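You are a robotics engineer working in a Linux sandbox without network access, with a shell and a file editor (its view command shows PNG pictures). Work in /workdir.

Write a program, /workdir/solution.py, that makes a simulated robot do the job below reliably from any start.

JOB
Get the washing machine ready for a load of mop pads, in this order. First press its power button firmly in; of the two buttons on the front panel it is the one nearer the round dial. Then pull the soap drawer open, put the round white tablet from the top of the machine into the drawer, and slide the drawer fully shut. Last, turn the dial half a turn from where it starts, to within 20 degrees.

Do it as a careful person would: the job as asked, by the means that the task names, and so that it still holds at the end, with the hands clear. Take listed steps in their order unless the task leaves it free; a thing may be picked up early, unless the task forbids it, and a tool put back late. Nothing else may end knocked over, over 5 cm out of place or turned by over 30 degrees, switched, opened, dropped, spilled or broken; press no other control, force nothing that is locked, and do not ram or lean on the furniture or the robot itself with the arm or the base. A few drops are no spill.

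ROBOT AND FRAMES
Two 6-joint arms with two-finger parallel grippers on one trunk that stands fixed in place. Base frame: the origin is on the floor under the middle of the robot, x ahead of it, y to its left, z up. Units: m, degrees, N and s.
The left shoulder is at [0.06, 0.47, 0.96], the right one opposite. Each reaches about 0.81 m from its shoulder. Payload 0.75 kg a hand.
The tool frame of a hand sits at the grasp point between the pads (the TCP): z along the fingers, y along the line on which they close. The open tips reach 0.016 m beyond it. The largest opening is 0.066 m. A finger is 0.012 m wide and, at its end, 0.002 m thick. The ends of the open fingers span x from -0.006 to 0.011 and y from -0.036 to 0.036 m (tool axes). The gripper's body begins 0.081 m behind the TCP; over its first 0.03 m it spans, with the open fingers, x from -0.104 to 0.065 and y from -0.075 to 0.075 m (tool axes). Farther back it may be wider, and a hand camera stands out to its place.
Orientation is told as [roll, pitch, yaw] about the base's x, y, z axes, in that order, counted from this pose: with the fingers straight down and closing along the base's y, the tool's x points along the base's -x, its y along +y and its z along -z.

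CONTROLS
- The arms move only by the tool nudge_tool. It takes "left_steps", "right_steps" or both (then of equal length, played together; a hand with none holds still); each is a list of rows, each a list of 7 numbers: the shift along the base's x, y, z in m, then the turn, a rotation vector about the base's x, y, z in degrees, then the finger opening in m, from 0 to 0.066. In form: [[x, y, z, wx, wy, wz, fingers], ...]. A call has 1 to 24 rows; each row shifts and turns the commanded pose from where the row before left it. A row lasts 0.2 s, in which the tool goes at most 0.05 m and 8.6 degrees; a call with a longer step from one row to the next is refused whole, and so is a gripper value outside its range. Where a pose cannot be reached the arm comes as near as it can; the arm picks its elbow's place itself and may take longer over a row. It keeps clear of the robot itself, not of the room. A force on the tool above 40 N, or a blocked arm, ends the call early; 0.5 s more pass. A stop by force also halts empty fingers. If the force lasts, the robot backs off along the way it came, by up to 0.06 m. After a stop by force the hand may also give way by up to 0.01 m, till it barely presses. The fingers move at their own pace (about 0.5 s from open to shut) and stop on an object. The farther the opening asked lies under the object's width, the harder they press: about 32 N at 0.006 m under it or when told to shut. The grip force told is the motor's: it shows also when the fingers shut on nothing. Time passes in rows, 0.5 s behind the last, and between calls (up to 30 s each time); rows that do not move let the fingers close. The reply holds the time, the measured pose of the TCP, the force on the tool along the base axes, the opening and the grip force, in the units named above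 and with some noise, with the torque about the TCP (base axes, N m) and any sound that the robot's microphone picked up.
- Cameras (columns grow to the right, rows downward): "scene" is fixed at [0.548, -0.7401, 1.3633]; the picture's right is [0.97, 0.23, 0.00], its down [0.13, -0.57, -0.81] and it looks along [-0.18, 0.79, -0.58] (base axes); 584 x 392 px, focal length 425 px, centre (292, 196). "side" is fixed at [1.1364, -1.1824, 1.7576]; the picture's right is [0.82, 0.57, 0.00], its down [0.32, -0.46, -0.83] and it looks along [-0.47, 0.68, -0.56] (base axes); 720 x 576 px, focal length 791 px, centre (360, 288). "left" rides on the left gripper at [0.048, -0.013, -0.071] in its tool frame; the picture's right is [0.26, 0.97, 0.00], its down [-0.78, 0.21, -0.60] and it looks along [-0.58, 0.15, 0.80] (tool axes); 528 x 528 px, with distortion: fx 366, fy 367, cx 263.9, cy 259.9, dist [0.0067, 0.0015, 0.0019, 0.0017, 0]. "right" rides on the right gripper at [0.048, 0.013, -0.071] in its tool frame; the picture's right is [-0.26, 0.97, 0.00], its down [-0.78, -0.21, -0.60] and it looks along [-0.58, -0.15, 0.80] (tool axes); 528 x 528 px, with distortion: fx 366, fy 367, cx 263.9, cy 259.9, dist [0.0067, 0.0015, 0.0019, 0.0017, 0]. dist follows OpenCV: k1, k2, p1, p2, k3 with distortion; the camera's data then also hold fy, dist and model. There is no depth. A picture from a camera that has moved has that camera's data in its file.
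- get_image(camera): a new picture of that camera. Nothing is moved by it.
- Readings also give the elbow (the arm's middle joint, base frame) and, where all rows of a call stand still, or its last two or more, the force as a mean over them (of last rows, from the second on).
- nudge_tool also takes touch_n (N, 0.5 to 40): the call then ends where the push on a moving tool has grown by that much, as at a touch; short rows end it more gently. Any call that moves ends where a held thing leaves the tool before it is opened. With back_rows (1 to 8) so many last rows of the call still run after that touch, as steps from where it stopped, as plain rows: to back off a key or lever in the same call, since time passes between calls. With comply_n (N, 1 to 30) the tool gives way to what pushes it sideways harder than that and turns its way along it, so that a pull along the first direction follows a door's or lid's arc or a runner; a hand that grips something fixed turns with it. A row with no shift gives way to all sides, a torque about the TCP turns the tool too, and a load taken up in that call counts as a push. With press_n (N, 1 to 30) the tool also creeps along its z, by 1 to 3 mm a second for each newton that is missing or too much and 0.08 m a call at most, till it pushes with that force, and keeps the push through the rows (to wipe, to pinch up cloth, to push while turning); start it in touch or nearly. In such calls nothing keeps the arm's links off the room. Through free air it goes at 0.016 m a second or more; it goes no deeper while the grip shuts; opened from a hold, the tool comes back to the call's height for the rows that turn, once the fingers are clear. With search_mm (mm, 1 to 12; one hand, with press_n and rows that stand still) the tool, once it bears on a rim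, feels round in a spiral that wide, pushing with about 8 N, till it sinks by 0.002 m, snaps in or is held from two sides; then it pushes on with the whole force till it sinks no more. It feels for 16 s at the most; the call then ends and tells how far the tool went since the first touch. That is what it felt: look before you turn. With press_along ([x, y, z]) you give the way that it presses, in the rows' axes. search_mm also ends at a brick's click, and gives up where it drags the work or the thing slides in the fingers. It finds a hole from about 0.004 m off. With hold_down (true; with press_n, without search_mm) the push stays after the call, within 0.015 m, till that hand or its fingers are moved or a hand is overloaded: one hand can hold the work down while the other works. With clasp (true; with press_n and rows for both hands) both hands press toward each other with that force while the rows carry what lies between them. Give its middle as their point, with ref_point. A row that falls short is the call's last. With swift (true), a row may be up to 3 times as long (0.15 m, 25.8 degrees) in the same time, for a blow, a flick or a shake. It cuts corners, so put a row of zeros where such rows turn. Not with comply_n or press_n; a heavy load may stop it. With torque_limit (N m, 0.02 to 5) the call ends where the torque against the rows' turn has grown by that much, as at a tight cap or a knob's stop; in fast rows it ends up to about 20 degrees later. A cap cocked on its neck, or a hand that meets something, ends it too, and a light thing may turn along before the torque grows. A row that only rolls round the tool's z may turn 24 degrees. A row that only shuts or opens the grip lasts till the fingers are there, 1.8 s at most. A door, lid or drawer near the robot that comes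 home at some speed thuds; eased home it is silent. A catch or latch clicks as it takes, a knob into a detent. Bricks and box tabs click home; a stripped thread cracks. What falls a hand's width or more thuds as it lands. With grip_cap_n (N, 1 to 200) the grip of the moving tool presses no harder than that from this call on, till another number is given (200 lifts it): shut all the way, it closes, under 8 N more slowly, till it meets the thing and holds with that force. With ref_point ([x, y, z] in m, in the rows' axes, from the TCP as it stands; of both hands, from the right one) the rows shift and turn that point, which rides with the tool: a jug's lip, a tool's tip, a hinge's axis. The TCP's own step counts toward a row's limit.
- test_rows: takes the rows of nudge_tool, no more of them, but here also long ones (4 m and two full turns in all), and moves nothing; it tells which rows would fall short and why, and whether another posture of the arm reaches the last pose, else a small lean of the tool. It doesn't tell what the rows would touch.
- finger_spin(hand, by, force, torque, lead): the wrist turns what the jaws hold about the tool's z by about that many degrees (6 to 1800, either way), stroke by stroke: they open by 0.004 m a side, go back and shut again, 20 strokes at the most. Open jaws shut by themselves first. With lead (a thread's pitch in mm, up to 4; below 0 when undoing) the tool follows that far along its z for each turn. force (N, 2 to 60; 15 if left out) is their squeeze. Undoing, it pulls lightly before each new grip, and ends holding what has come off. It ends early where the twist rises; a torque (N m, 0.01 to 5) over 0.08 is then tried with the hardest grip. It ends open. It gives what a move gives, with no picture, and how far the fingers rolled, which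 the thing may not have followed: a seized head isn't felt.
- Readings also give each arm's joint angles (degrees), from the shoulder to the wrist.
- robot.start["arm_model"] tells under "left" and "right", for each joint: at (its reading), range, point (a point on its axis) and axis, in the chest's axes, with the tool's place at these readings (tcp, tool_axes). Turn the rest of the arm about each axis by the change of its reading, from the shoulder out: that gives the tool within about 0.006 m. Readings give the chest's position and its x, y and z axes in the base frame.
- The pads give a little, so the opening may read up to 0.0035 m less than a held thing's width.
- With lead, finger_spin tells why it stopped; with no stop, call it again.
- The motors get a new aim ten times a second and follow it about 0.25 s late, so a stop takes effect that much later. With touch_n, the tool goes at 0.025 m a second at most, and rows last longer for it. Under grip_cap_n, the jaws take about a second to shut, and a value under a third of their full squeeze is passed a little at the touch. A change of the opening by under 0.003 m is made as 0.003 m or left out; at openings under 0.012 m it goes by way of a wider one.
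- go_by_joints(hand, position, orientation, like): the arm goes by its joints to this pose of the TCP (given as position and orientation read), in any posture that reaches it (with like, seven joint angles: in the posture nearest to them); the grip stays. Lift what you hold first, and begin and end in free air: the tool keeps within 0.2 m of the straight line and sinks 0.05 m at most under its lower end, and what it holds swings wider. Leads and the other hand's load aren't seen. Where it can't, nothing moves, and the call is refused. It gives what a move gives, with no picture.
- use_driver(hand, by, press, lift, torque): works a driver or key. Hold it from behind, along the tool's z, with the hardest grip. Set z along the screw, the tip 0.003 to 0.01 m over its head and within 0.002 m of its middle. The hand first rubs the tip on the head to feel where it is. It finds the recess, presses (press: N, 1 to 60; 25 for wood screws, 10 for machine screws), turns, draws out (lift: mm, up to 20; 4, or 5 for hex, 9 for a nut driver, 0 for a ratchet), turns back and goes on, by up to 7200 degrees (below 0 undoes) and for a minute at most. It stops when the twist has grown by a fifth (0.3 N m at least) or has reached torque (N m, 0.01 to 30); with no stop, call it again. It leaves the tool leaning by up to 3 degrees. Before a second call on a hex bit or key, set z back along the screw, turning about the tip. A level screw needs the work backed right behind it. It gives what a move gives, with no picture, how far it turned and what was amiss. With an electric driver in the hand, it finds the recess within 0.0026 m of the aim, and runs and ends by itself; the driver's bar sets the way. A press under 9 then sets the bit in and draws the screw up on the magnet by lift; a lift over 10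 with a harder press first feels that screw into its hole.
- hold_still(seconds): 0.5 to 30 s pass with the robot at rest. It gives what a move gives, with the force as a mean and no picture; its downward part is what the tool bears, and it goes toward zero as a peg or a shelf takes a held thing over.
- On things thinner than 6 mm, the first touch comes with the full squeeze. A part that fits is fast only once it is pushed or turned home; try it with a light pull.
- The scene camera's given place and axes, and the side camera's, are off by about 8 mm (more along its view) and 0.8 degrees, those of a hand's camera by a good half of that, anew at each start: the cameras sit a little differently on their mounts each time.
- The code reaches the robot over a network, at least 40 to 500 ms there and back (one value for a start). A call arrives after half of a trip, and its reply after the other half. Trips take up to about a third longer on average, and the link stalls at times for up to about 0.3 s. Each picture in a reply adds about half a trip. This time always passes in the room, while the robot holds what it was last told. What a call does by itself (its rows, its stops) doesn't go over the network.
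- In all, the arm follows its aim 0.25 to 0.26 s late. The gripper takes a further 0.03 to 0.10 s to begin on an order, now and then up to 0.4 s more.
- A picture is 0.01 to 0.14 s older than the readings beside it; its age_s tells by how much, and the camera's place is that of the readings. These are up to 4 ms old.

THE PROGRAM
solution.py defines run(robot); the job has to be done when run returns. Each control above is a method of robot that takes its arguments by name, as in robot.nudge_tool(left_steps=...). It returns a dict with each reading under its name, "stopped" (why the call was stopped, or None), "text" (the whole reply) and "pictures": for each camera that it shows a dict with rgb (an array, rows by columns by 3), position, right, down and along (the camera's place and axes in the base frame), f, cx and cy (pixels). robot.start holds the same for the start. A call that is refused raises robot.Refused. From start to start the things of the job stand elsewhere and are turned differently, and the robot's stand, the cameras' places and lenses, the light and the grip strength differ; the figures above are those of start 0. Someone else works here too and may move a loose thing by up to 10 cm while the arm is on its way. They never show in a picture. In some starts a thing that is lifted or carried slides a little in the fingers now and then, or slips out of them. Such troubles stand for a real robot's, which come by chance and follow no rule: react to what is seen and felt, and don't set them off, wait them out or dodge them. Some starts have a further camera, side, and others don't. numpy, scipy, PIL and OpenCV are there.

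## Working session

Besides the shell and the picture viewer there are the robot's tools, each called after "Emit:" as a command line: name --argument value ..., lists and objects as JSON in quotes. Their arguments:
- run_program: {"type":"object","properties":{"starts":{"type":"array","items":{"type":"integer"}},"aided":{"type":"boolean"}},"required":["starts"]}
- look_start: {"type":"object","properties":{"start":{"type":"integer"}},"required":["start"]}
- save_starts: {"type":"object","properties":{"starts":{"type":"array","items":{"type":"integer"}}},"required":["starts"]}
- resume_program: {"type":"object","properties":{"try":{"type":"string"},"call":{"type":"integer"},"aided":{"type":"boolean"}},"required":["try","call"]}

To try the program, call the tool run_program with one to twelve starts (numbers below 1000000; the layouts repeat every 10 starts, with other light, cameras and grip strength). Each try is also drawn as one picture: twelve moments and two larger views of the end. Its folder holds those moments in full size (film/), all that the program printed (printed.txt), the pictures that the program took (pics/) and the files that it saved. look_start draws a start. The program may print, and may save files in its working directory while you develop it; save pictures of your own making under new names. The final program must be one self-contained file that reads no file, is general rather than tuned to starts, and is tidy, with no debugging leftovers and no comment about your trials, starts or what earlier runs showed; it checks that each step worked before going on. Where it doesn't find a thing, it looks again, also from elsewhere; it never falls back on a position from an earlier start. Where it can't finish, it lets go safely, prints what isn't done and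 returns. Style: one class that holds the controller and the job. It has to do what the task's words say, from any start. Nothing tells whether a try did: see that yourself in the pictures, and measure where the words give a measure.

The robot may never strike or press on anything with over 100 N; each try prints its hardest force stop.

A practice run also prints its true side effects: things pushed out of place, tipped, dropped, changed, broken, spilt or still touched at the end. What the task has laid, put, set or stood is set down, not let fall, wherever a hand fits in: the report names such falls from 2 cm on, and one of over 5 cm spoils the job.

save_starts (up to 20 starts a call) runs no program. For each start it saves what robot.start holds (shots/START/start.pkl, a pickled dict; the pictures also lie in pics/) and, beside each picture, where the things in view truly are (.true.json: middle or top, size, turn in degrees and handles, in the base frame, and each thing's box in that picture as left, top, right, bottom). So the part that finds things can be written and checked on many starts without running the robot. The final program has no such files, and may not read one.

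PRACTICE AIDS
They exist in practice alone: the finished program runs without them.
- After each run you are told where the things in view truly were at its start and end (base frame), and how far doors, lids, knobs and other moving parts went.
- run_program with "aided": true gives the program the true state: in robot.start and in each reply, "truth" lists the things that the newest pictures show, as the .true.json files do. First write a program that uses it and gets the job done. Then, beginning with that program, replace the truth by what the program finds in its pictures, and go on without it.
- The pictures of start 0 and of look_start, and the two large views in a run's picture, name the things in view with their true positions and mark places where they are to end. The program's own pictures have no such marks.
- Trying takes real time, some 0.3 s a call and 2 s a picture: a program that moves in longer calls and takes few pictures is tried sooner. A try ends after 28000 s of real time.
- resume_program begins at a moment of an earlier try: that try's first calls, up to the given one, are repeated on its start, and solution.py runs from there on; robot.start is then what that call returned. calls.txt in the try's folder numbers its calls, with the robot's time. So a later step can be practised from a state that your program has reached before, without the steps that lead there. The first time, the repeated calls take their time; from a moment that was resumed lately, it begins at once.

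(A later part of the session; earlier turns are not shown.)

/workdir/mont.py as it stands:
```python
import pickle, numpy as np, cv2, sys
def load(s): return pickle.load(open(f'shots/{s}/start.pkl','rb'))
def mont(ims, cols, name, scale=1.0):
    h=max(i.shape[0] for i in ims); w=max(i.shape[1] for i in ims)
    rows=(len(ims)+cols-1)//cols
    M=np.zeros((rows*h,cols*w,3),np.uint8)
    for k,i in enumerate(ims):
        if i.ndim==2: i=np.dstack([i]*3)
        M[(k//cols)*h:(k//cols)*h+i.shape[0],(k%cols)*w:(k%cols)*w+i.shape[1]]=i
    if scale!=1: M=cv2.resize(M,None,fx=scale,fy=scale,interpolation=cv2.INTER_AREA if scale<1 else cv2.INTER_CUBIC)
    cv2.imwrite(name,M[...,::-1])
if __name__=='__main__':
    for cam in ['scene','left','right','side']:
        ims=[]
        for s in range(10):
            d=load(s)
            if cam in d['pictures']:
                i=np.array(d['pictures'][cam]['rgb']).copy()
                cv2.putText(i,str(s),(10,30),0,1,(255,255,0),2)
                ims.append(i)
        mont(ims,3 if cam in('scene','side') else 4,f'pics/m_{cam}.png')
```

View /workdir/pics/m_scene.png

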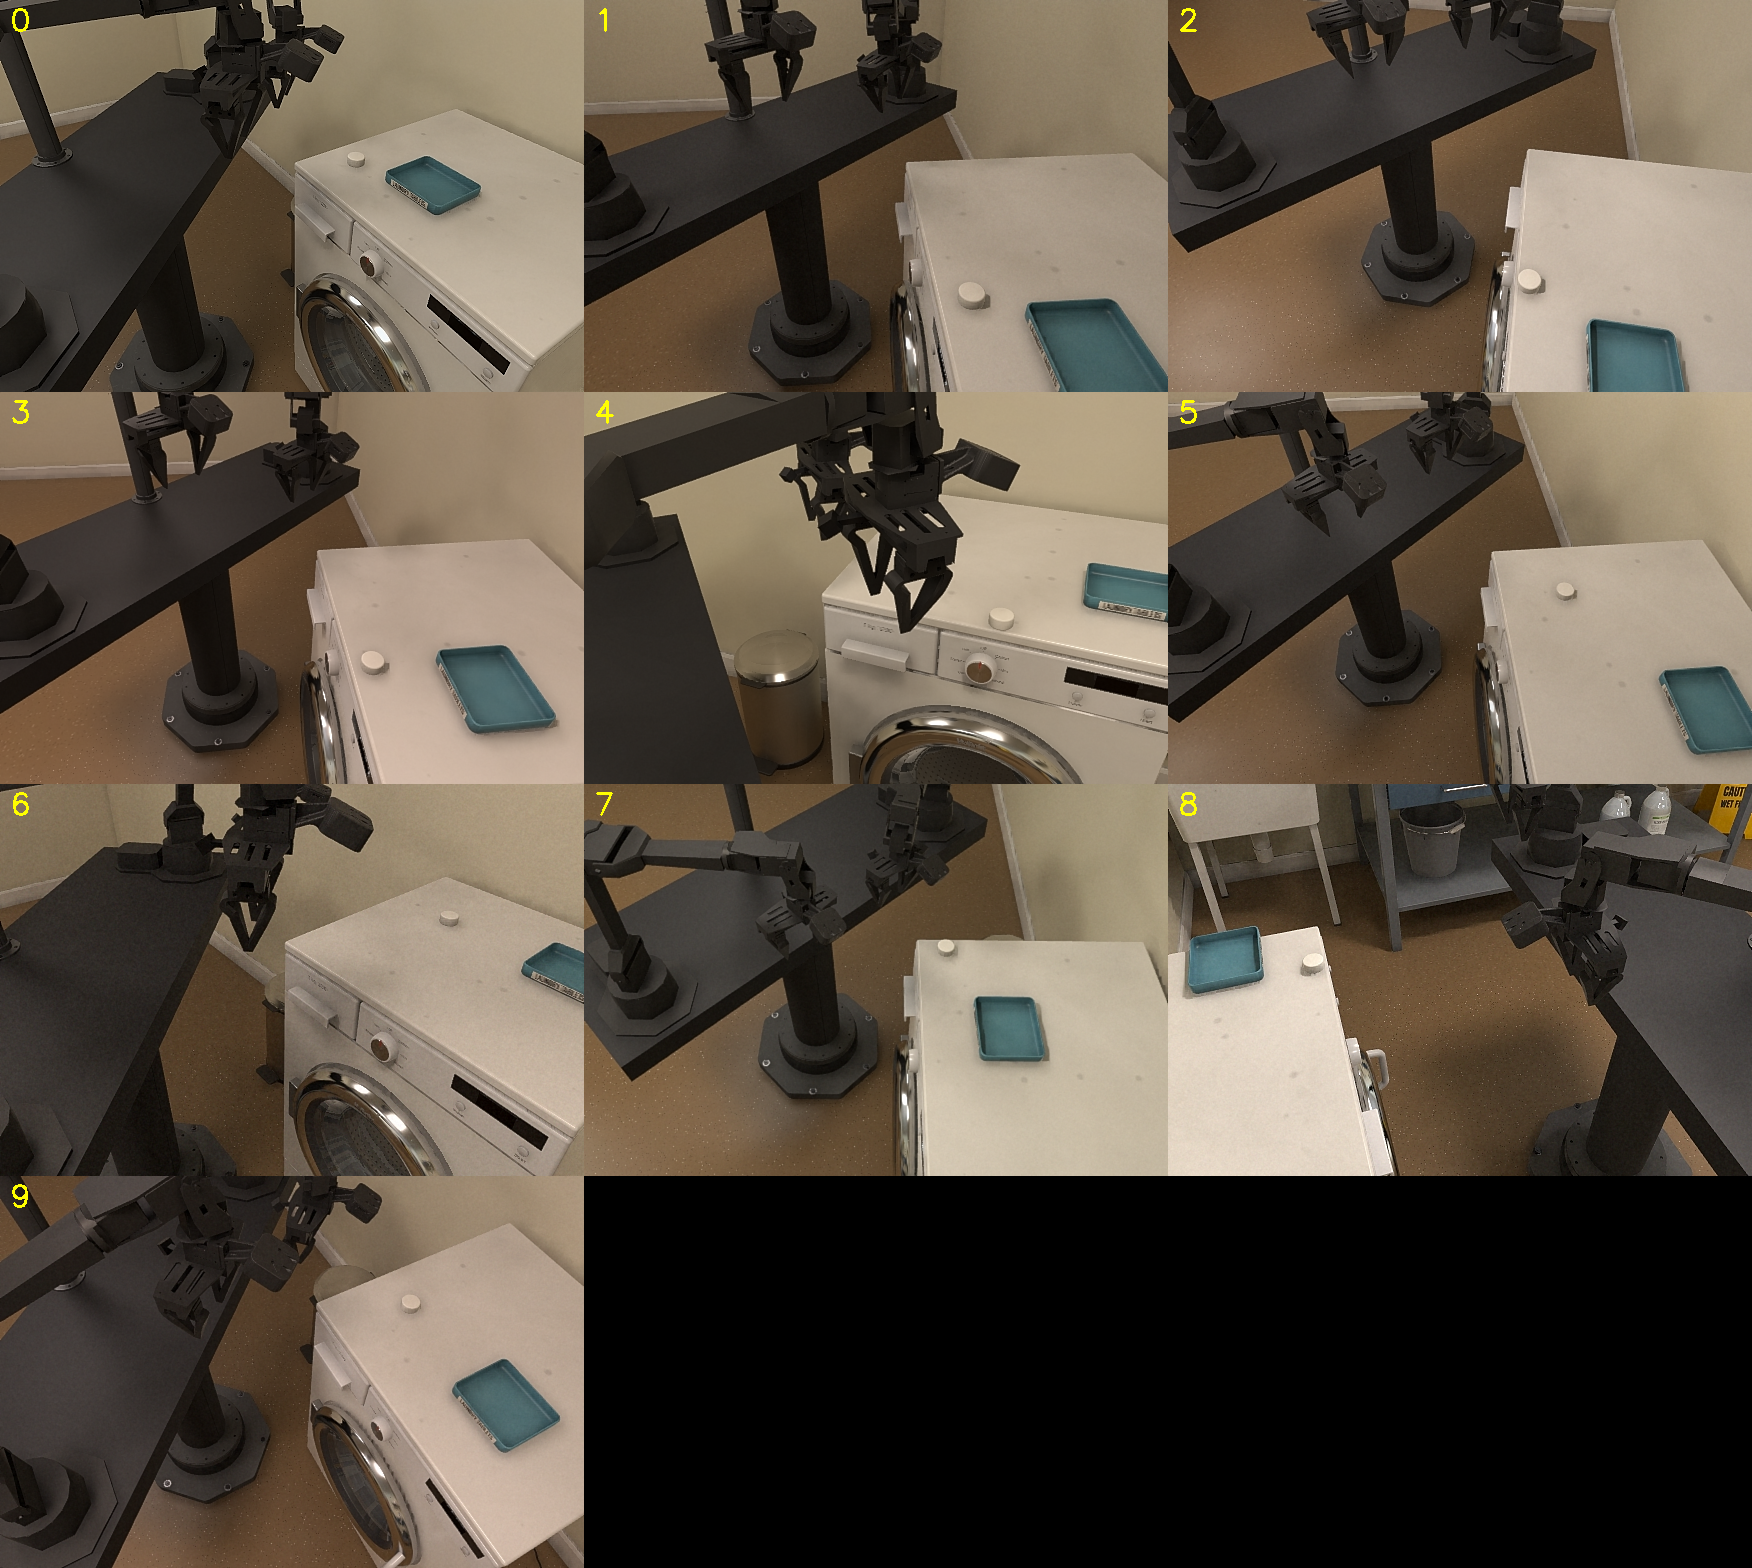

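View /workdir/pics/m_left.png

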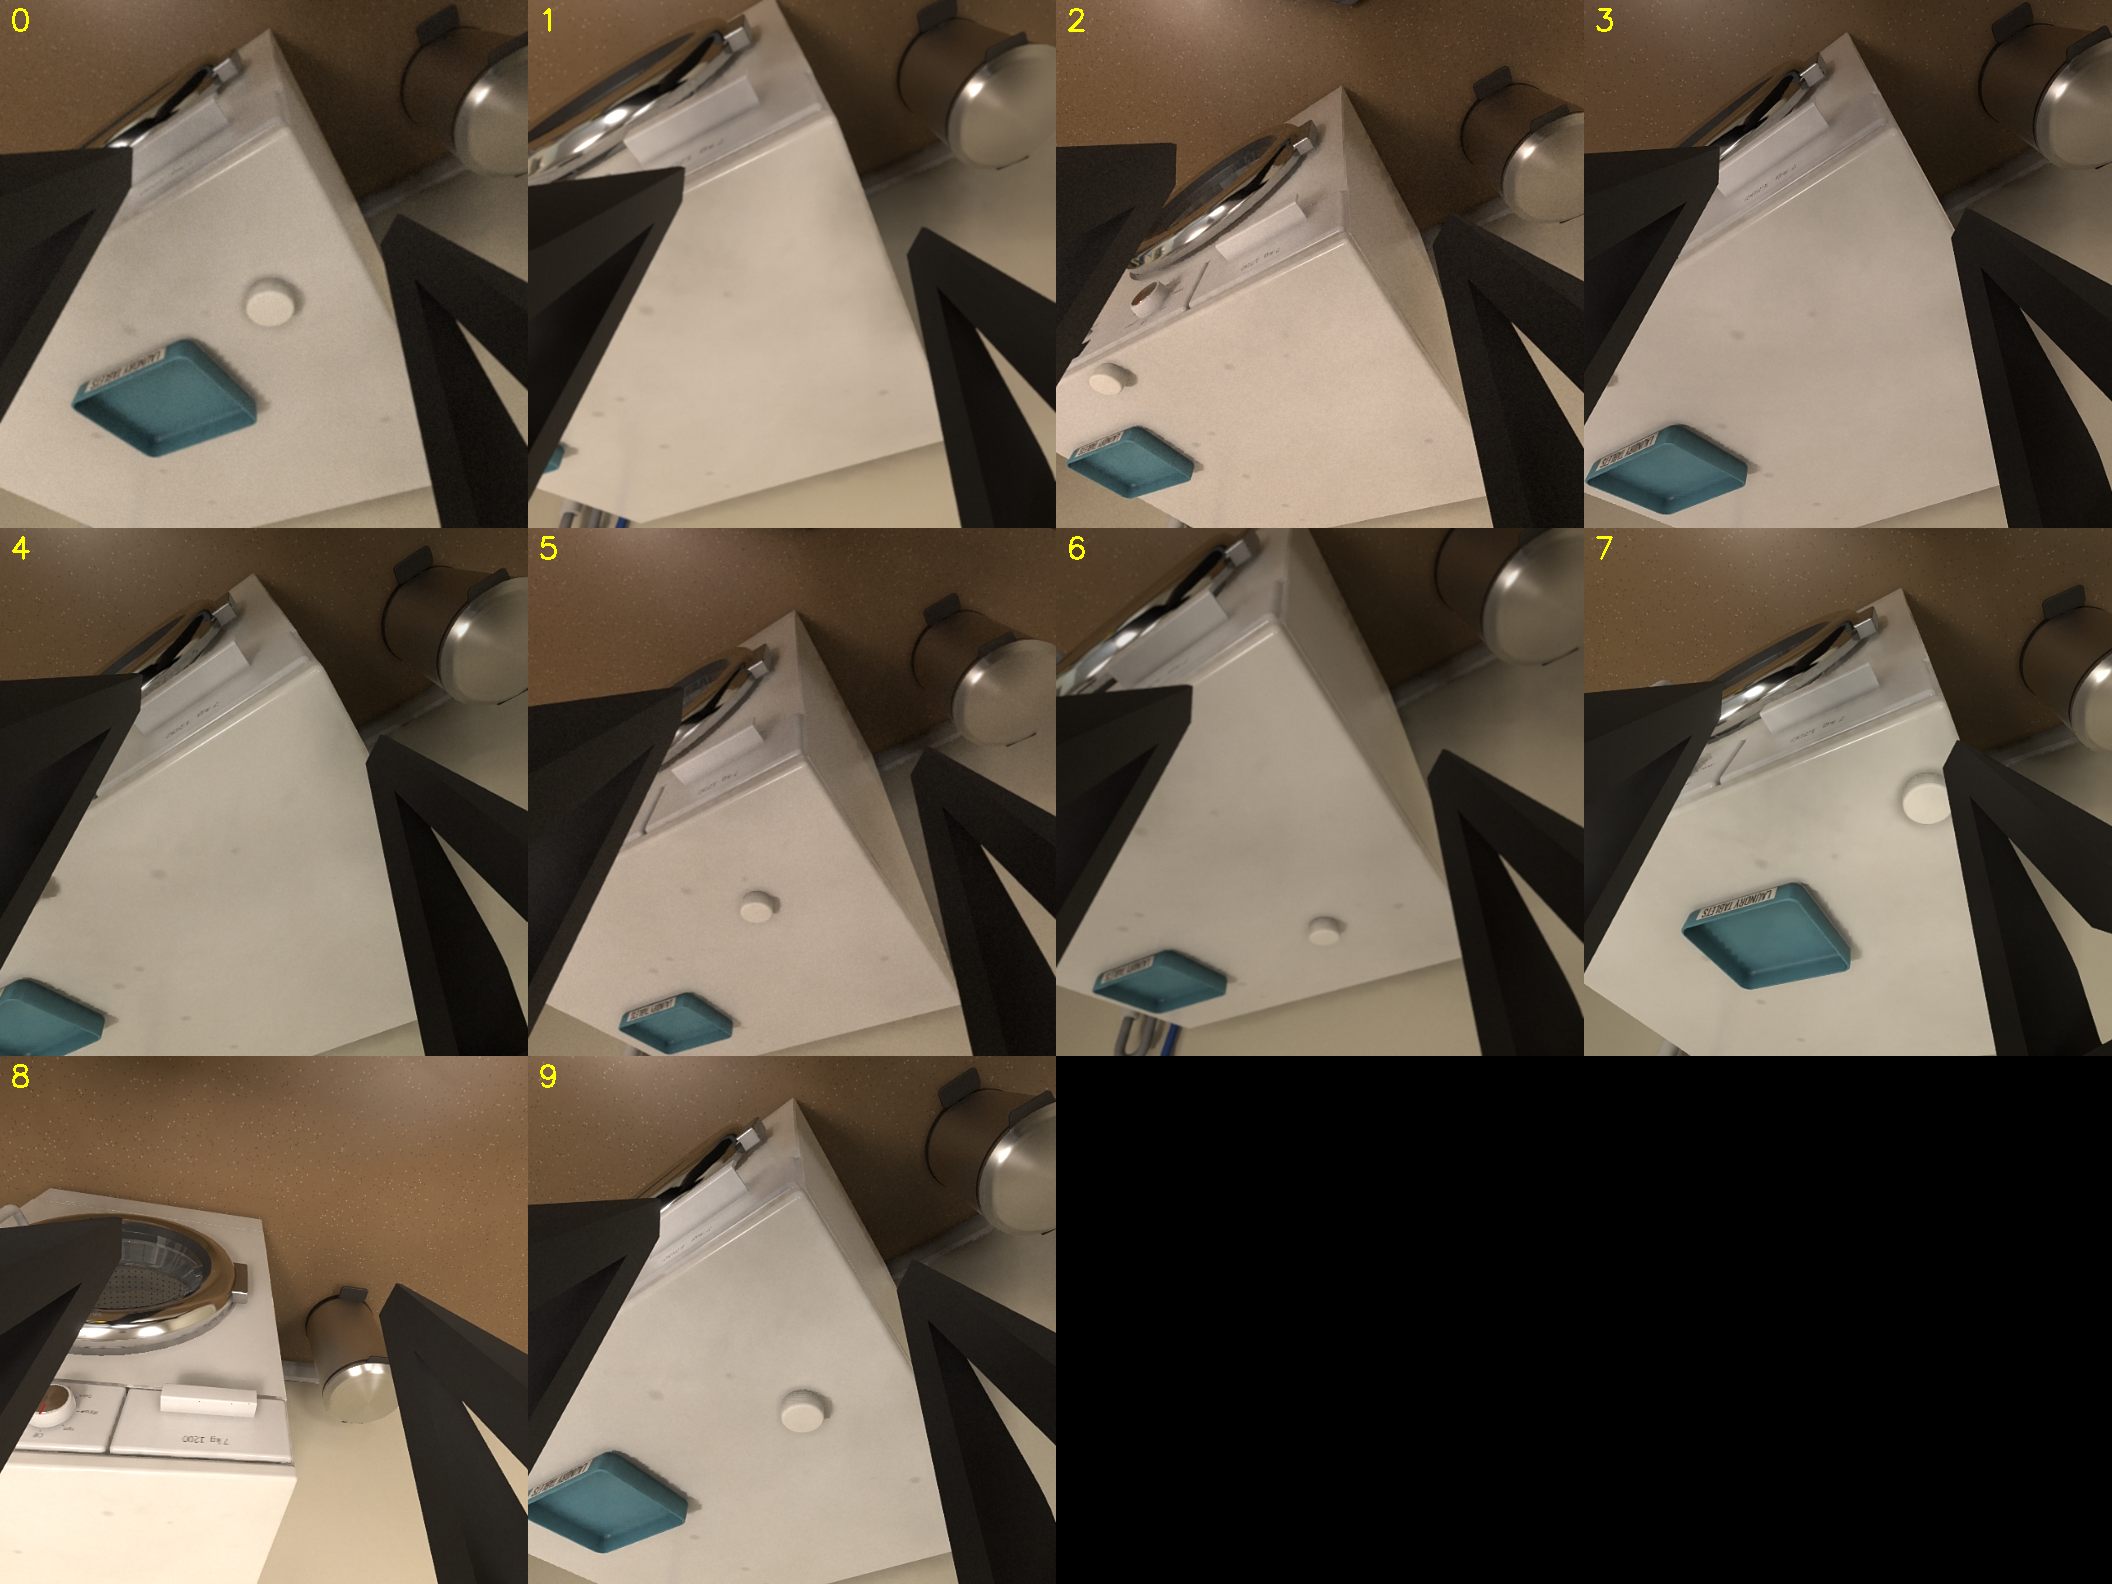

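```bash
cd /workdir; cat > tr.py <<'E'
import json,glob,pickle,numpy as np
def truth(s):
    T={}
    for f in glob.glob(f'shots/{s}/pics/*.true.json'):
        for t in json.load(open(f))['things']:
            T[t['name']]=t
    return T
if __name__=='__main__':
  for s in range(20):
    T=truth(s); d=pickle.load(open(f'shots/{s}/start.pkl','rb'))
    print('---',s, list(d['pictures']), d['pictures']['scene']['position'], d['pictures']['scene']['along'], d['pictures']['scene']['f'],d['pictures']['scene']['rgb'].shape, d['left_position'], d['right_position'], d['chest position'])
    if s<12:
      for n in sorted(T):
        t=T[n]; print('   ',n,{k:v for k,v in t.items() if k not in('name','box','moves','tilt')})
E
python3 tr.py
```

```text
--- 0 ['scene', 'right', 'left', 'side'] [ 0.548  -0.7401  1.3633] [-0.1833  0.7903 -0.5847] 424.7 (392, 584, 3) [0.3489, 0.0615, 1.0193] [0.3533, -0.2243, 1.0722] [-0.0001, 0.0, 0.9601]
    laundry tablet {'centre': [0.506, 0.107, 0.86], 'size': [0.04, 0.04, 0.02], 'yaw': 102.0, 'foot_top_z': [0.85, 0.87]}
    tablet tray {'centre': [0.668, 0.039, 0.862], 'size': [0.13, 0.15, 0.025], 'yaw': -135.0, 'foot_top_z': [0.85, 0.875]}
    washing machine power button {'centre': [0.681, -0.238, 0.76], 'handles': [[0.68, -0.239, 0.76]], 'axis': [0.71, 0.71, 0.0], 'now': -0.0, 'shut_open': [0.0, 0.002]}
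    washing machine program dial {'centre': [0.566, -0.134, 0.776], 'handles': [[0.565, -0.135, 0.776]], 'axis': [0.71, 0.71, 0.0], 'pivot': [0.573, -0.127, 0.776], 'now': -0.0, 'shut_open': [0.0, 315.0]}
    washing machine soap drawer {'centre': [0.503, 0.058, 0.77], 'handles': [[0.426, -0.013, 0.751]], 'axis': [-0.71, -0.71, 0.0], 'now': 0.0, 'shut_open': [0.0, 0.2]}
--- 1 ['scene', 'right', 'left', 'side'] [ 0.8851 -0.6018  1.3319] [-0.552   0.6237 -0.5535] 416.4 (392, 584, 3) [0.3533, 0.0288, 1.0186] [0.3397, -0.2443, 1.0931] [-0.0002, 0.0002, 0.9602]
    laundry tablet {'centre': [0.707, -0.187, 0.86], 'size': [0.04, 0.04, 0.02], 'yaw': 64.0, 'foot_top_z': [0.85, 0.87]}
    washing machine power button {'centre': [0.681, -0.238, 0.76], 'handles': [[0.68, -0.239, 0.76]], 'axis': [0.71, 0.71, 0.0], 'now': -0.0, 'shut_open': [0.0, 0.002]}
    washing machine program dial {'centre': [0.566, -0.134, 0.776], 'handles': [[0.565, -0.135, 0.776]], 'axis': [0.71, 0.71, 0.0], 'pivot': [0.573, -0.127, 0.776], 'now': -0.0, 'shut_open': [0.0, 315.0]}
    washing machine soap drawer {'centre': [0.503, 0.058, 0.77], 'handles': [[0.426, -0.013, 0.751]], 'axis': [-0.71, -0.71, 0.0], 'now': 0.0, 'shut_open': [0.0, 0.2]}
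--- 2 ['scene', 'right', 'left', 'side'] [ 0.8913 -0.4221  1.4967] [-0.5369  0.3811 -0.7527] 412.8 (392, 584, 3) [0.2803, 0.0766, 1.0759] [0.3016, -0.1857, 1.1205] [0.0001, -0.0001, 0.96]
    laundry tablet {'centre': [0.668, -0.115, 0.86], 'size': [0.04, 0.04, 0.02], 'yaw': 176.0, 'foot_top_z': [0.85, 0.87]}
    washing machine power button {'centre': [0.717, -0.202, 0.76], 'handles': [[0.716, -0.204, 0.76]], 'axis': [0.71, 0.71, 0.0], 'now': -0.0, 'shut_open': [0.0, 0.002]}
    washing machine program dial {'centre': [0.602, -0.098, 0.776], 'handles': [[0.6, -0.1, 0.776]], 'axis': [0.71, 0.71, 0.0], 'pivot': [0.609, -0.091, 0.776], 'now': -0.0, 'shut_open': [0.0, 315.0]}
    washing machine soap drawer {'centre': [0.539, 0.094, 0.77], 'handles': [[0.461, 0.023, 0.751]], 'axis': [-0.71, -0.71, 0.0], 'now': 0.0, 'shut_open': [0.0, 0.2]}
--- 3 ['scene', 'right', 'left', 'side'] [ 0.822  -0.5919  1.4007] [-0.4955  0.5961 -0.6317] 399.5 (392, 584, 3) [0.353, 0.0341, 1.0188] [0.2879, -0.2069, 1.1165] [-0.0, -0.0001, 0.9601]
    laundry tablet {'centre': [0.656, -0.152, 0.86], 'size': [0.04, 0.04, 0.02], 'yaw': -57.0, 'foot_top_z': [0.85, 0.87]}
    washing machine power button {'centre': [0.681, -0.238, 0.76], 'handles': [[0.68, -0.239, 0.76]], 'axis': [0.71, 0.71, 0.0], 'now': -0.0, 'shut_open': [0.0, 0.002]}
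    washing machine program dial {'centre': [0.566, -0.134, 0.776], 'handles': [[0.565, -0.135, 0.776]], 'axis': [0.71, 0.71, 0.0], 'pivot': [0.573, -0.126, 0.776], 'now': -0.0, 'shut_open': [0.0, 315.0]}
    washing machine soap drawer {'centre': [0.503, 0.059, 0.77], 'handles': [[0.426, -0.013, 0.751]], 'axis': [-0.71, -0.71, 0.0], 'now': 0.0, 'shut_open': [0.0, 0.2]}
--- 4 ['scene', 'right', 'left', 'side'] [ 0.1238 -0.6976  1.3364] [ 0.3562  0.7886 -0.5013] 535.7 (392, 584, 3) [0.3541, 0.0131, 1.018] [0.3198, -0.3163, 1.0776] [-0.0001, 0.0, 0.9599]
    laundry tablet {'centre': [0.603, -0.124, 0.86], 'size': [0.04, 0.04, 0.02], 'yaw': 54.0, 'foot_top_z': [0.85, 0.87]}
    washing machine power button {'centre': [0.681, -0.238, 0.76], 'handles': [[0.68, -0.239, 0.76]], 'axis': [0.71, 0.71, 0.0], 'now': -0.0, 'shut_open': [0.0, 0.002]}
    washing machine program dial {'centre': [0.566, -0.134, 0.776], 'handles': [[0.565, -0.135, 0.776]], 'axis': [0.71, 0.71, 0.0], 'pivot': [0.573, -0.127, 0.776], 'now': -0.0, 'shut_open': [0.0, 315.0]}
    washing machine soap drawer {'centre': [0.503, 0.058, 0.77], 'handles': [[0.426, -0.013, 0.751]], 'axis': [-0.71, -0.71, 0.0], 'now': 0.0, 'shut_open': [0.0, 0.2]}
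--- 5 ['scene', 'right', 'left', 'side'] [ 0.7854 -0.4583  1.5453] [-0.4059  0.4765 -0.7799] 388.0 (392, 584, 3) [0.2812, 0.0732, 1.0736] [0.298, -0.1915, 1.0968] [-0.0, 0.0, 0.9599]
    laundry tablet {'centre': [0.612, 0.115, 0.86], 'size': [0.04, 0.04, 0.02], 'yaw': 121.0, 'foot_top_z': [0.85, 0.87]}
    washing machine power button {'centre': [0.717, -0.202, 0.76], 'handles': [[0.716, -0.204, 0.76]], 'axis': [0.71, 0.71, 0.0], 'now': -0.0, 'shut_open': [0.0, 0.002]}
    washing machine program dial {'centre': [0.602, -0.098, 0.776], 'handles': [[0.6, -0.1, 0.776]], 'axis': [0.71, 0.71, 0.0], 'pivot': [0.609, -0.091, 0.776], 'now': -0.0, 'shut_open': [0.0, 315.0]}
    washing machine soap drawer {'centre': [0.539, 0.094, 0.77], 'handles': [[0.461, 0.023, 0.751]], 'axis': [-0.71, -0.71, 0.0], 'now': 0.0, 'shut_open': [0.0, 0.2]}
--- 6 ['scene', 'right', 'left', 'side'] [ 0.4588 -0.7735  1.3562] [-0.0725  0.8162 -0.5733] 479.6 (392, 584, 3) [0.3397, 0.101, 1.0204] [0.3744, -0.2937, 1.0962] [-0.0002, -0.0, 0.96]
    laundry tablet {'centre': [0.719, 0.207, 0.86], 'size': [0.04, 0.04, 0.02], 'yaw': -167.0, 'foot_top_z': [0.85, 0.87]}
    washing machine power button {'centre': [0.681, -0.238, 0.76], 'handles': [[0.68, -0.239, 0.76]], 'axis': [0.71, 0.71, 0.0], 'now': -0.0, 'shut_open': [0.0, 0.002]}
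    washing machine program dial {'centre': [0.566, -0.134, 0.776], 'handles': [[0.565, -0.135, 0.776]], 'axis': [0.71, 0.71, 0.0], 'pivot': [0.573, -0.126, 0.776], 'now': -0.0, 'shut_open': [0.0, 315.0]}
    washing machine soap drawer {'centre': [0.503, 0.059, 0.77], 'handles': [[0.426, -0.013, 0.751]], 'axis': [-0.71, -0.71, 0.0], 'now': 0.0, 'shut_open': [0.0, 0.2]}
--- 7 ['scene', 'right', 'left', 'side'] [ 0.9269 -0.6052  1.8298] [-0.4457  0.4302 -0.785 ] 538.5 (392, 584, 3) [0.3536, 0.0236, 1.022] [0.3471, -0.2336, 1.0627] [0.0, 0.0, 0.9599]
    laundry tablet {'centre': [0.441, 0.105, 0.86], 'size': [0.04, 0.04, 0.02], 'yaw': 170.0, 'foot_top_z': [0.85, 0.87]}
    tablet tray {'centre': [0.681, 0.026, 0.862], 'size': [0.13, 0.15, 0.025], 'yaw': -135.0, 'foot_top_z': [0.85, 0.875]}
    washing machine power button {'centre': [0.681, -0.238, 0.76], 'handles': [[0.68, -0.239, 0.76]], 'axis': [0.71, 0.71, 0.0], 'now': -0.0, 'shut_open': [0.0, 0.002]}
    washing machine program dial {'centre': [0.566, -0.134, 0.776], 'handles': [[0.565, -0.135, 0.776]], 'axis': [0.71, 0.71, 0.0], 'pivot': [0.573, -0.127, 0.776], 'now': -0.0, 'shut_open': [0.0, 315.0]}
    washing machine soap drawer {'centre': [0.503, 0.058, 0.77], 'handles': [[0.426, -0.013, 0.751]], 'axis': [-0.71, -0.71, 0.0], 'now': 0.0, 'shut_open': [0.0, 0.2]}
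--- 8 ['scene', 'right', 'left', 'side'] [0.6661 0.6098 1.5432] [-0.2321 -0.6968 -0.6786] 538.5 (392, 584, 3) [0.3278, 0.1325, 1.0209] [0.305, -0.181, 1.1017] [0.0, -0.0, 0.9599]
    laundry tablet {'centre': [0.692, -0.215, 0.86], 'size': [0.04, 0.04, 0.02], 'yaw': -149.0, 'foot_top_z': [0.85, 0.87]}
    washing machine power button {'centre': [0.664, -0.2, 0.76], 'handles': [[0.662, -0.2, 0.76]], 'axis': [1.0, 0.0, 0.0], 'now': -0.0, 'shut_open': [0.0, 0.002]}
    washing machine program dial {'centre': [0.656, -0.045, 0.776], 'handles': [[0.654, -0.045, 0.776]], 'axis': [1.0, 0.0, 0.0], 'pivot': [0.666, -0.045, 0.776], 'now': -0.0, 'shut_open': [0.0, 315.0]}
    washing machine soap drawer {'centre': [0.747, 0.135, 0.77], 'handles': [[0.642, 0.14, 0.751]], 'axis': [-1.0, 0.0, 0.0], 'now': 0.0, 'shut_open': [0.0, 0.2]}
--- 9 ['scene', 'right', 'left', 'side'] [ 0.5103 -0.5306  1.5957] [-0.151   0.5011 -0.8521] 443.9 (392, 584, 3) [0.3474, 0.0687, 1.0192] [0.2882, -0.2057, 1.1374] [-0.0001, -0.0001, 0.9601]
    laundry tablet {'centre': [0.563, 0.13, 0.86], 'size': [0.04, 0.04, 0.02], 'yaw': -155.0, 'foot_top_z': [0.85, 0.87]}
    washing machine power button {'centre': [0.681, -0.238, 0.76], 'handles': [[0.68, -0.239, 0.76]], 'axis': [0.71, 0.71, 0.0], 'now': -0.0, 'shut_open': [0.0, 0.002]}
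    washing machine program dial {'centre': [0.566, -0.134, 0.776], 'handles': [[0.565, -0.135, 0.776]], 'axis': [0.71, 0.71, 0.0], 'pivot': [0.573, -0.127, 0.776], 'now': -0.0, 'shut_open': [0.0, 315.0]}
    washing machine soap drawer {'centre': [0.503, 0.058, 0.77], 'handles': [[0.426, -0.013, 0.751]], 'axis': [-0.71, -0.71, 0.0], 'now': 0.0, 'shut_open': [0.0, 0.2]}
--- 10 ['scene', 'right', 'left', 'side'] [ 0.9141 -0.5578  1.3499] [-0.6153  0.535  -0.579 ] 405.8 (392, 584, 3) [0.29, 0.0156, 1.0466] [0.3459, -0.3094, 1.0838] [-0.0, 0.0003, 0.9598]
    laundry tablet {'centre': [0.506, 0.107, 0.86], 'size': [0.04, 0.04, 0.02], 'yaw': 102.0, 'foot_top_z': [0.85, 0.87]}
    tablet tray {'centre': [0.668, 0.039, 0.862], 'size': [0.13, 0.15, 0.025], 'yaw': -135.0, 'foot_top_z': [0.85, 0.875]}
    washing machine power button {'centre': [0.681, -0.238, 0.76], 'handles': [[0.68, -0.239, 0.76]], 'axis': [0.71, 0.71, 0.0], 'now': -0.0, 'shut_open': [0.0, 0.002]}
    washing machine program dial {'centre': [0.566, -0.134, 0.776], 'handles': [[0.565, -0.135, 0.776]], 'axis': [0.71, 0.71, 0.0], 'pivot': [0.573, -0.127, 0.776], 'now': -0.0, 'shut_open': [0.0, 315.0]}
    washing machine soap drawer {'centre': [0.503, 0.058, 0.77], 'handles': [[0.426, -0.013, 0.751]], 'axis': [-0.71, -0.71, 0.0], 'now': 0.0, 'shut_open': [0.0, 0.2]}
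--- 11 ['scene', 'right', 'left', 'side'] [ 0.6972 -0.4723  1.5811] [-0.3746  0.4401 -0.8161] 376.9 (392, 584, 3) [0.2903, 0.0011, 1.0187] [0.3054, -0.2861, 1.1415] [0.0002, -0.0, 0.9601]
    laundry tablet {'centre': [0.707, -0.187, 0.86], 'size': [0.04, 0.04, 0.02], 'yaw': 64.0, 'foot_top_z': [0.85, 0.87]}
    washing machine power button {'centre': [0.681, -0.238, 0.76], 'handles': [[0.68, -0.239, 0.76]], 'axis': [0.71, 0.71, 0.0], 'now': -0.0, 'shut_open': [0.0, 0.002]}
    washing machine program dial {'centre': [0.566, -0.134, 0.776], 'handles': [[0.565, -0.135, 0.776]], 'axis': [0.71, 0.71, 0.0], 'pivot': [0.573, -0.126, 0.776], 'now': -0.0, 'shut_open': [0.0, 315.0]}
    washing machine soap drawer {'centre': [0.503, 0.059, 0.77], 'handles': [[0.426, -0.013, 0.751]], 'axis': [-0.71, -0.71, 0.0], 'now': 0.0, 'shut_open': [0.0, 0.2]}
--- 12 ['scene', 'right', 'left', 'side'] [ 1.1286 -0.5968  1.6947] [-0.5946  0.3969 -0.6992] 538.5 (392, 584, 3) [0.2868, 0.0477, 1.0874] [0.3232, -0.2658, 1.1244] [-0.0002, -0.0001, 0.96]
--- 13 ['scene', 'right', 'left', 'side'] [ 0.8073 -0.4614  1.5276] [-0.5035  0.4076 -0.7618] 372.8 (392, 584, 3) [0.2901, 0.0056, 1.0193] [0.2743, -0.2245, 1.1503] [0.0001, -0.0002, 0.9601]
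--- 14 ['scene', 'right', 'left', 'side'] [ 0.6979 -0.7058  1.3462] [-0.3461  0.7438 -0.5718] 413.5 (392, 584, 3) [0.3473, 0.0681, 1.0193] [0.4106, -0.4007, 1.0668] [0.0002, 0.0001, 0.9599]
--- 15 ['scene', 'right', 'left', 'side'] [ 0.853  -0.3798  1.5537] [-0.4488  0.3762 -0.8106] 425.6 (392, 584, 3) [0.2812, 0.0712, 1.0662] [0.3382, -0.2468, 1.0585] [-0.0001, 0.0, 0.9599]
--- 16 ['scene', 'right', 'left', 'side'] [ 0.9853 -0.5126  1.4549] [-0.5473  0.5442 -0.6359] 436.2 (392, 584, 3) [0.2873, 0.0414, 1.0543] [0.4196, -0.3065, 1.0627] [0.0, 0.0, 0.9602]
--- 17 ['scene', 'right', 'left', 'side'] [ 0.8721 -0.4893  1.4593] [-0.5797  0.4275 -0.6936] 381.2 (392, 584, 3) [0.3458, 0.0776, 1.0194] [0.3801, -0.3399, 1.0597] [-0.0, -0.0002, 0.96]
--- 18 ['scene', 'right', 'left', 'side'] [0.5591 0.6598 1.4988] [-0.1173 -0.7309 -0.6723] 538.5 (392, 584, 3) [0.2785, 0.0796, 1.0557] [0.3044, -0.1814, 1.1153] [-0.0001, -0.0001, 0.96]
--- 19 ['scene', 'right', 'left', 'side'] [ 0.779  -0.502   1.5258] [-0.4199  0.5014 -0.7565] 388.4 (392, 584, 3) [0.2884, 0.0309, 1.0781] [0.333, -0.2528, 1.09] [0.0, 0.0, 0.9598]
```

View /workdir/pics/m_right.png

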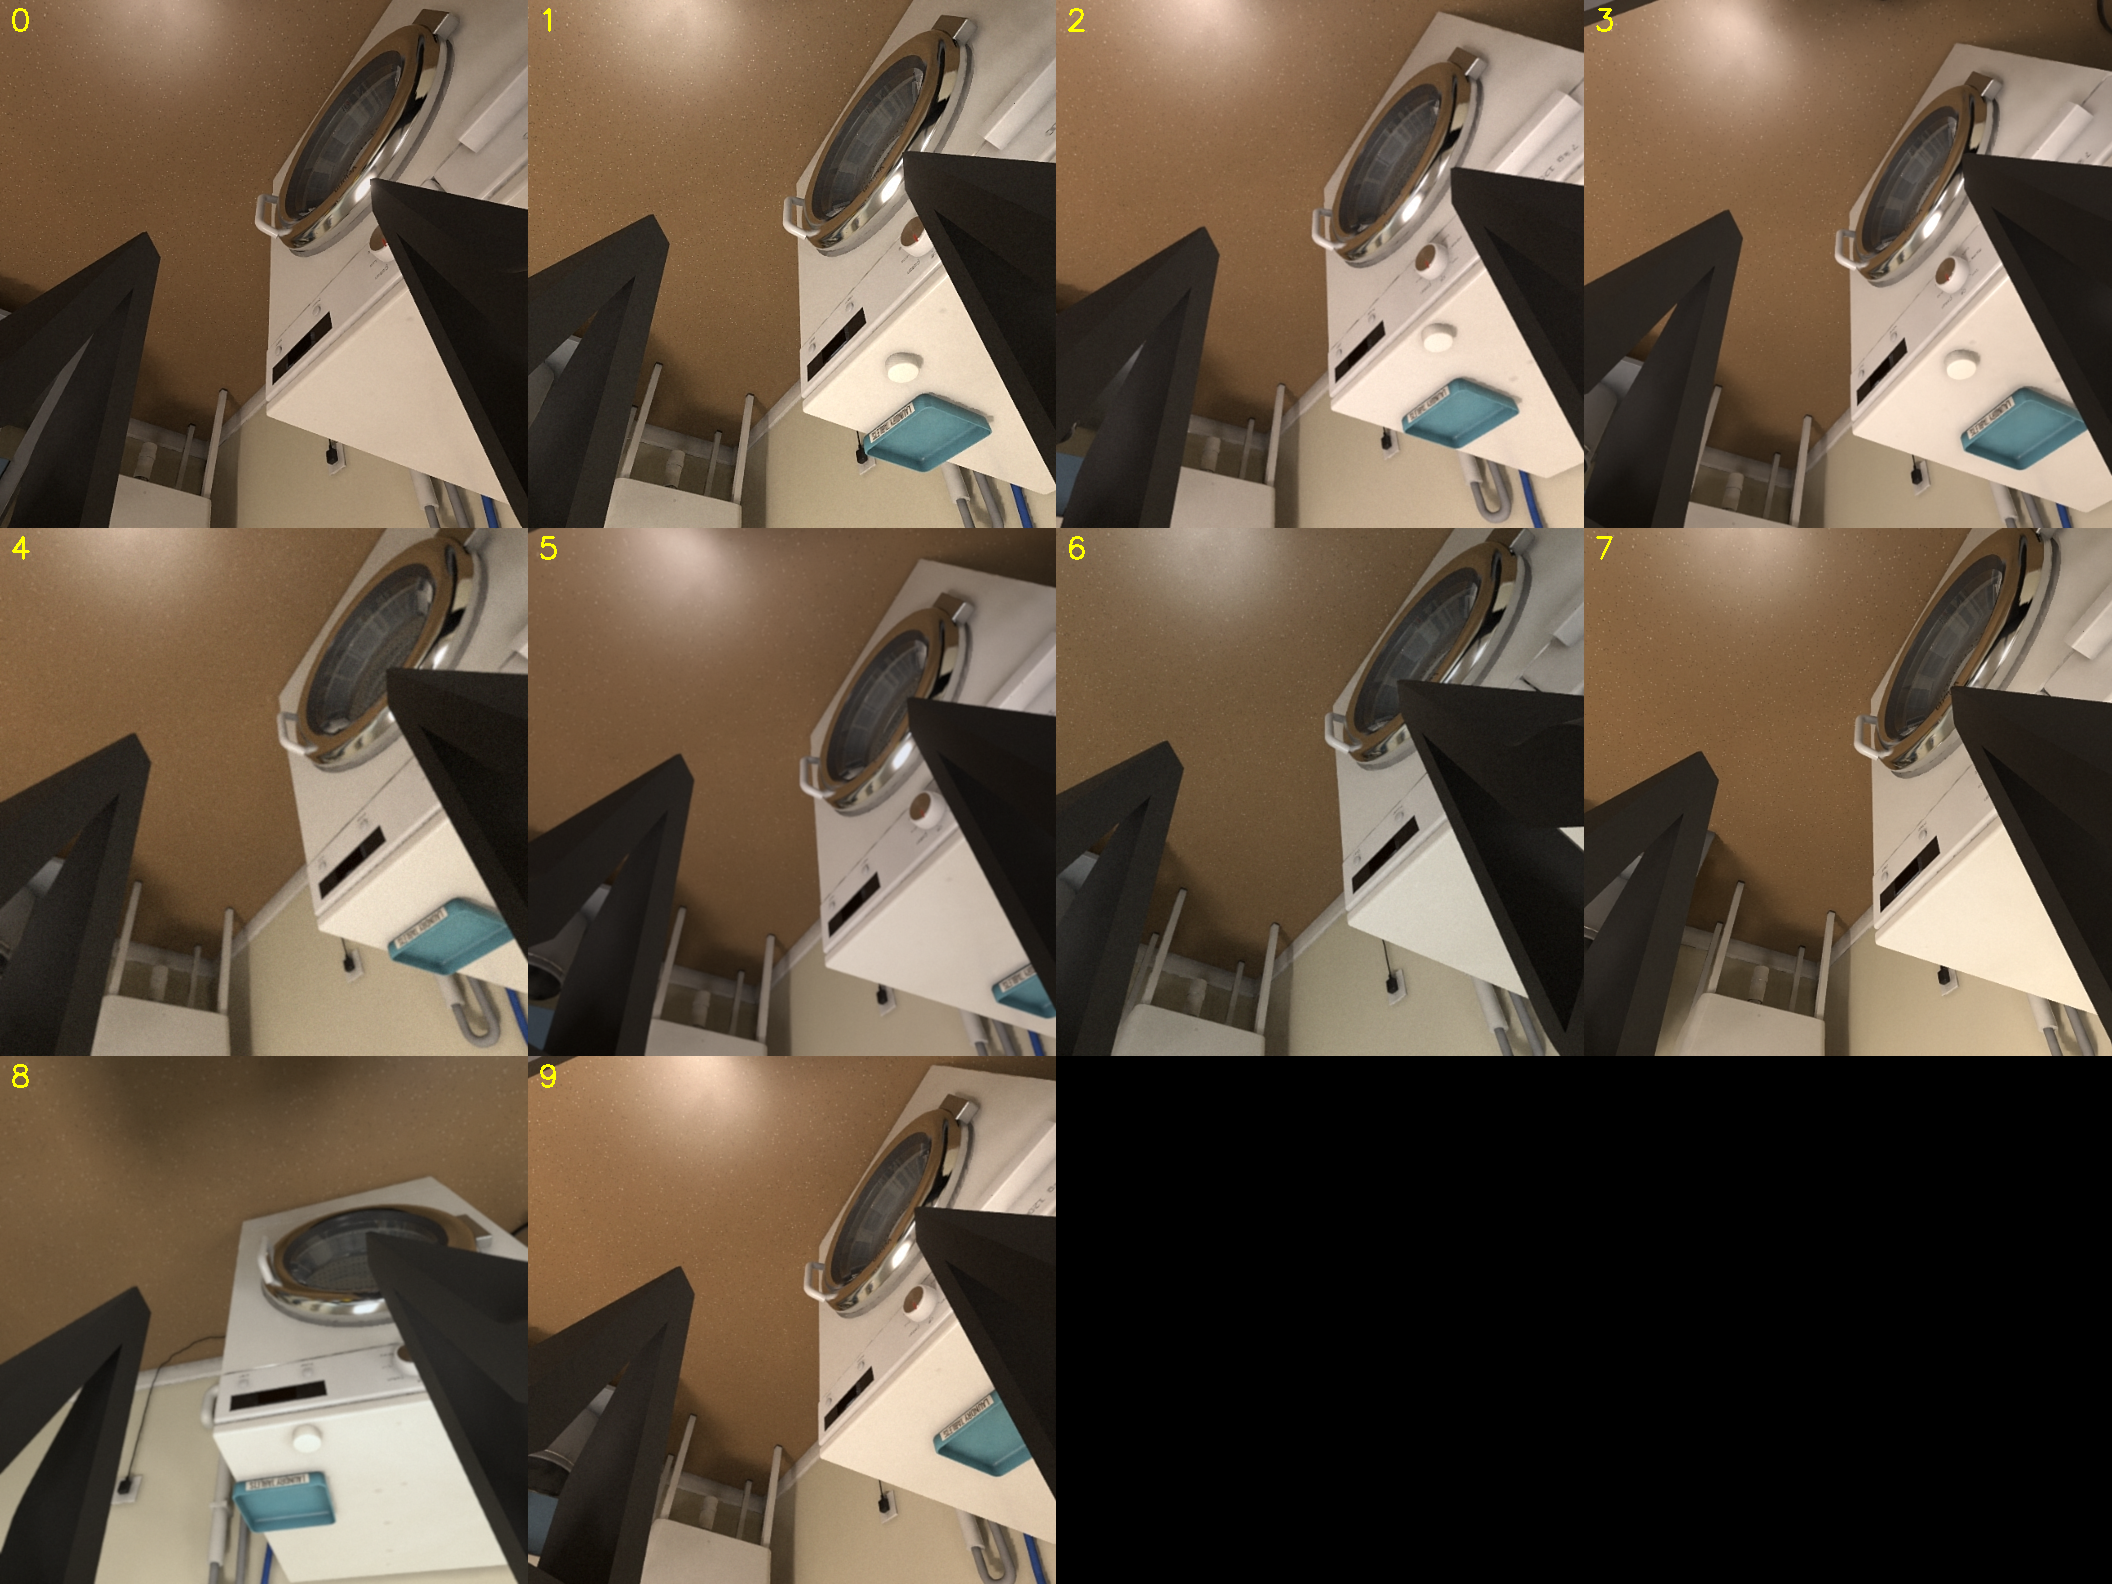

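```bash
cd /workdir; python3 -c "
from mont import *
ims=[np.array(load(s)['pictures']['side']['rgb']) for s in (2,4,8,18)]
mont(ims,2,'pics/m_side4.png')
"
```

```text
(no output)
```

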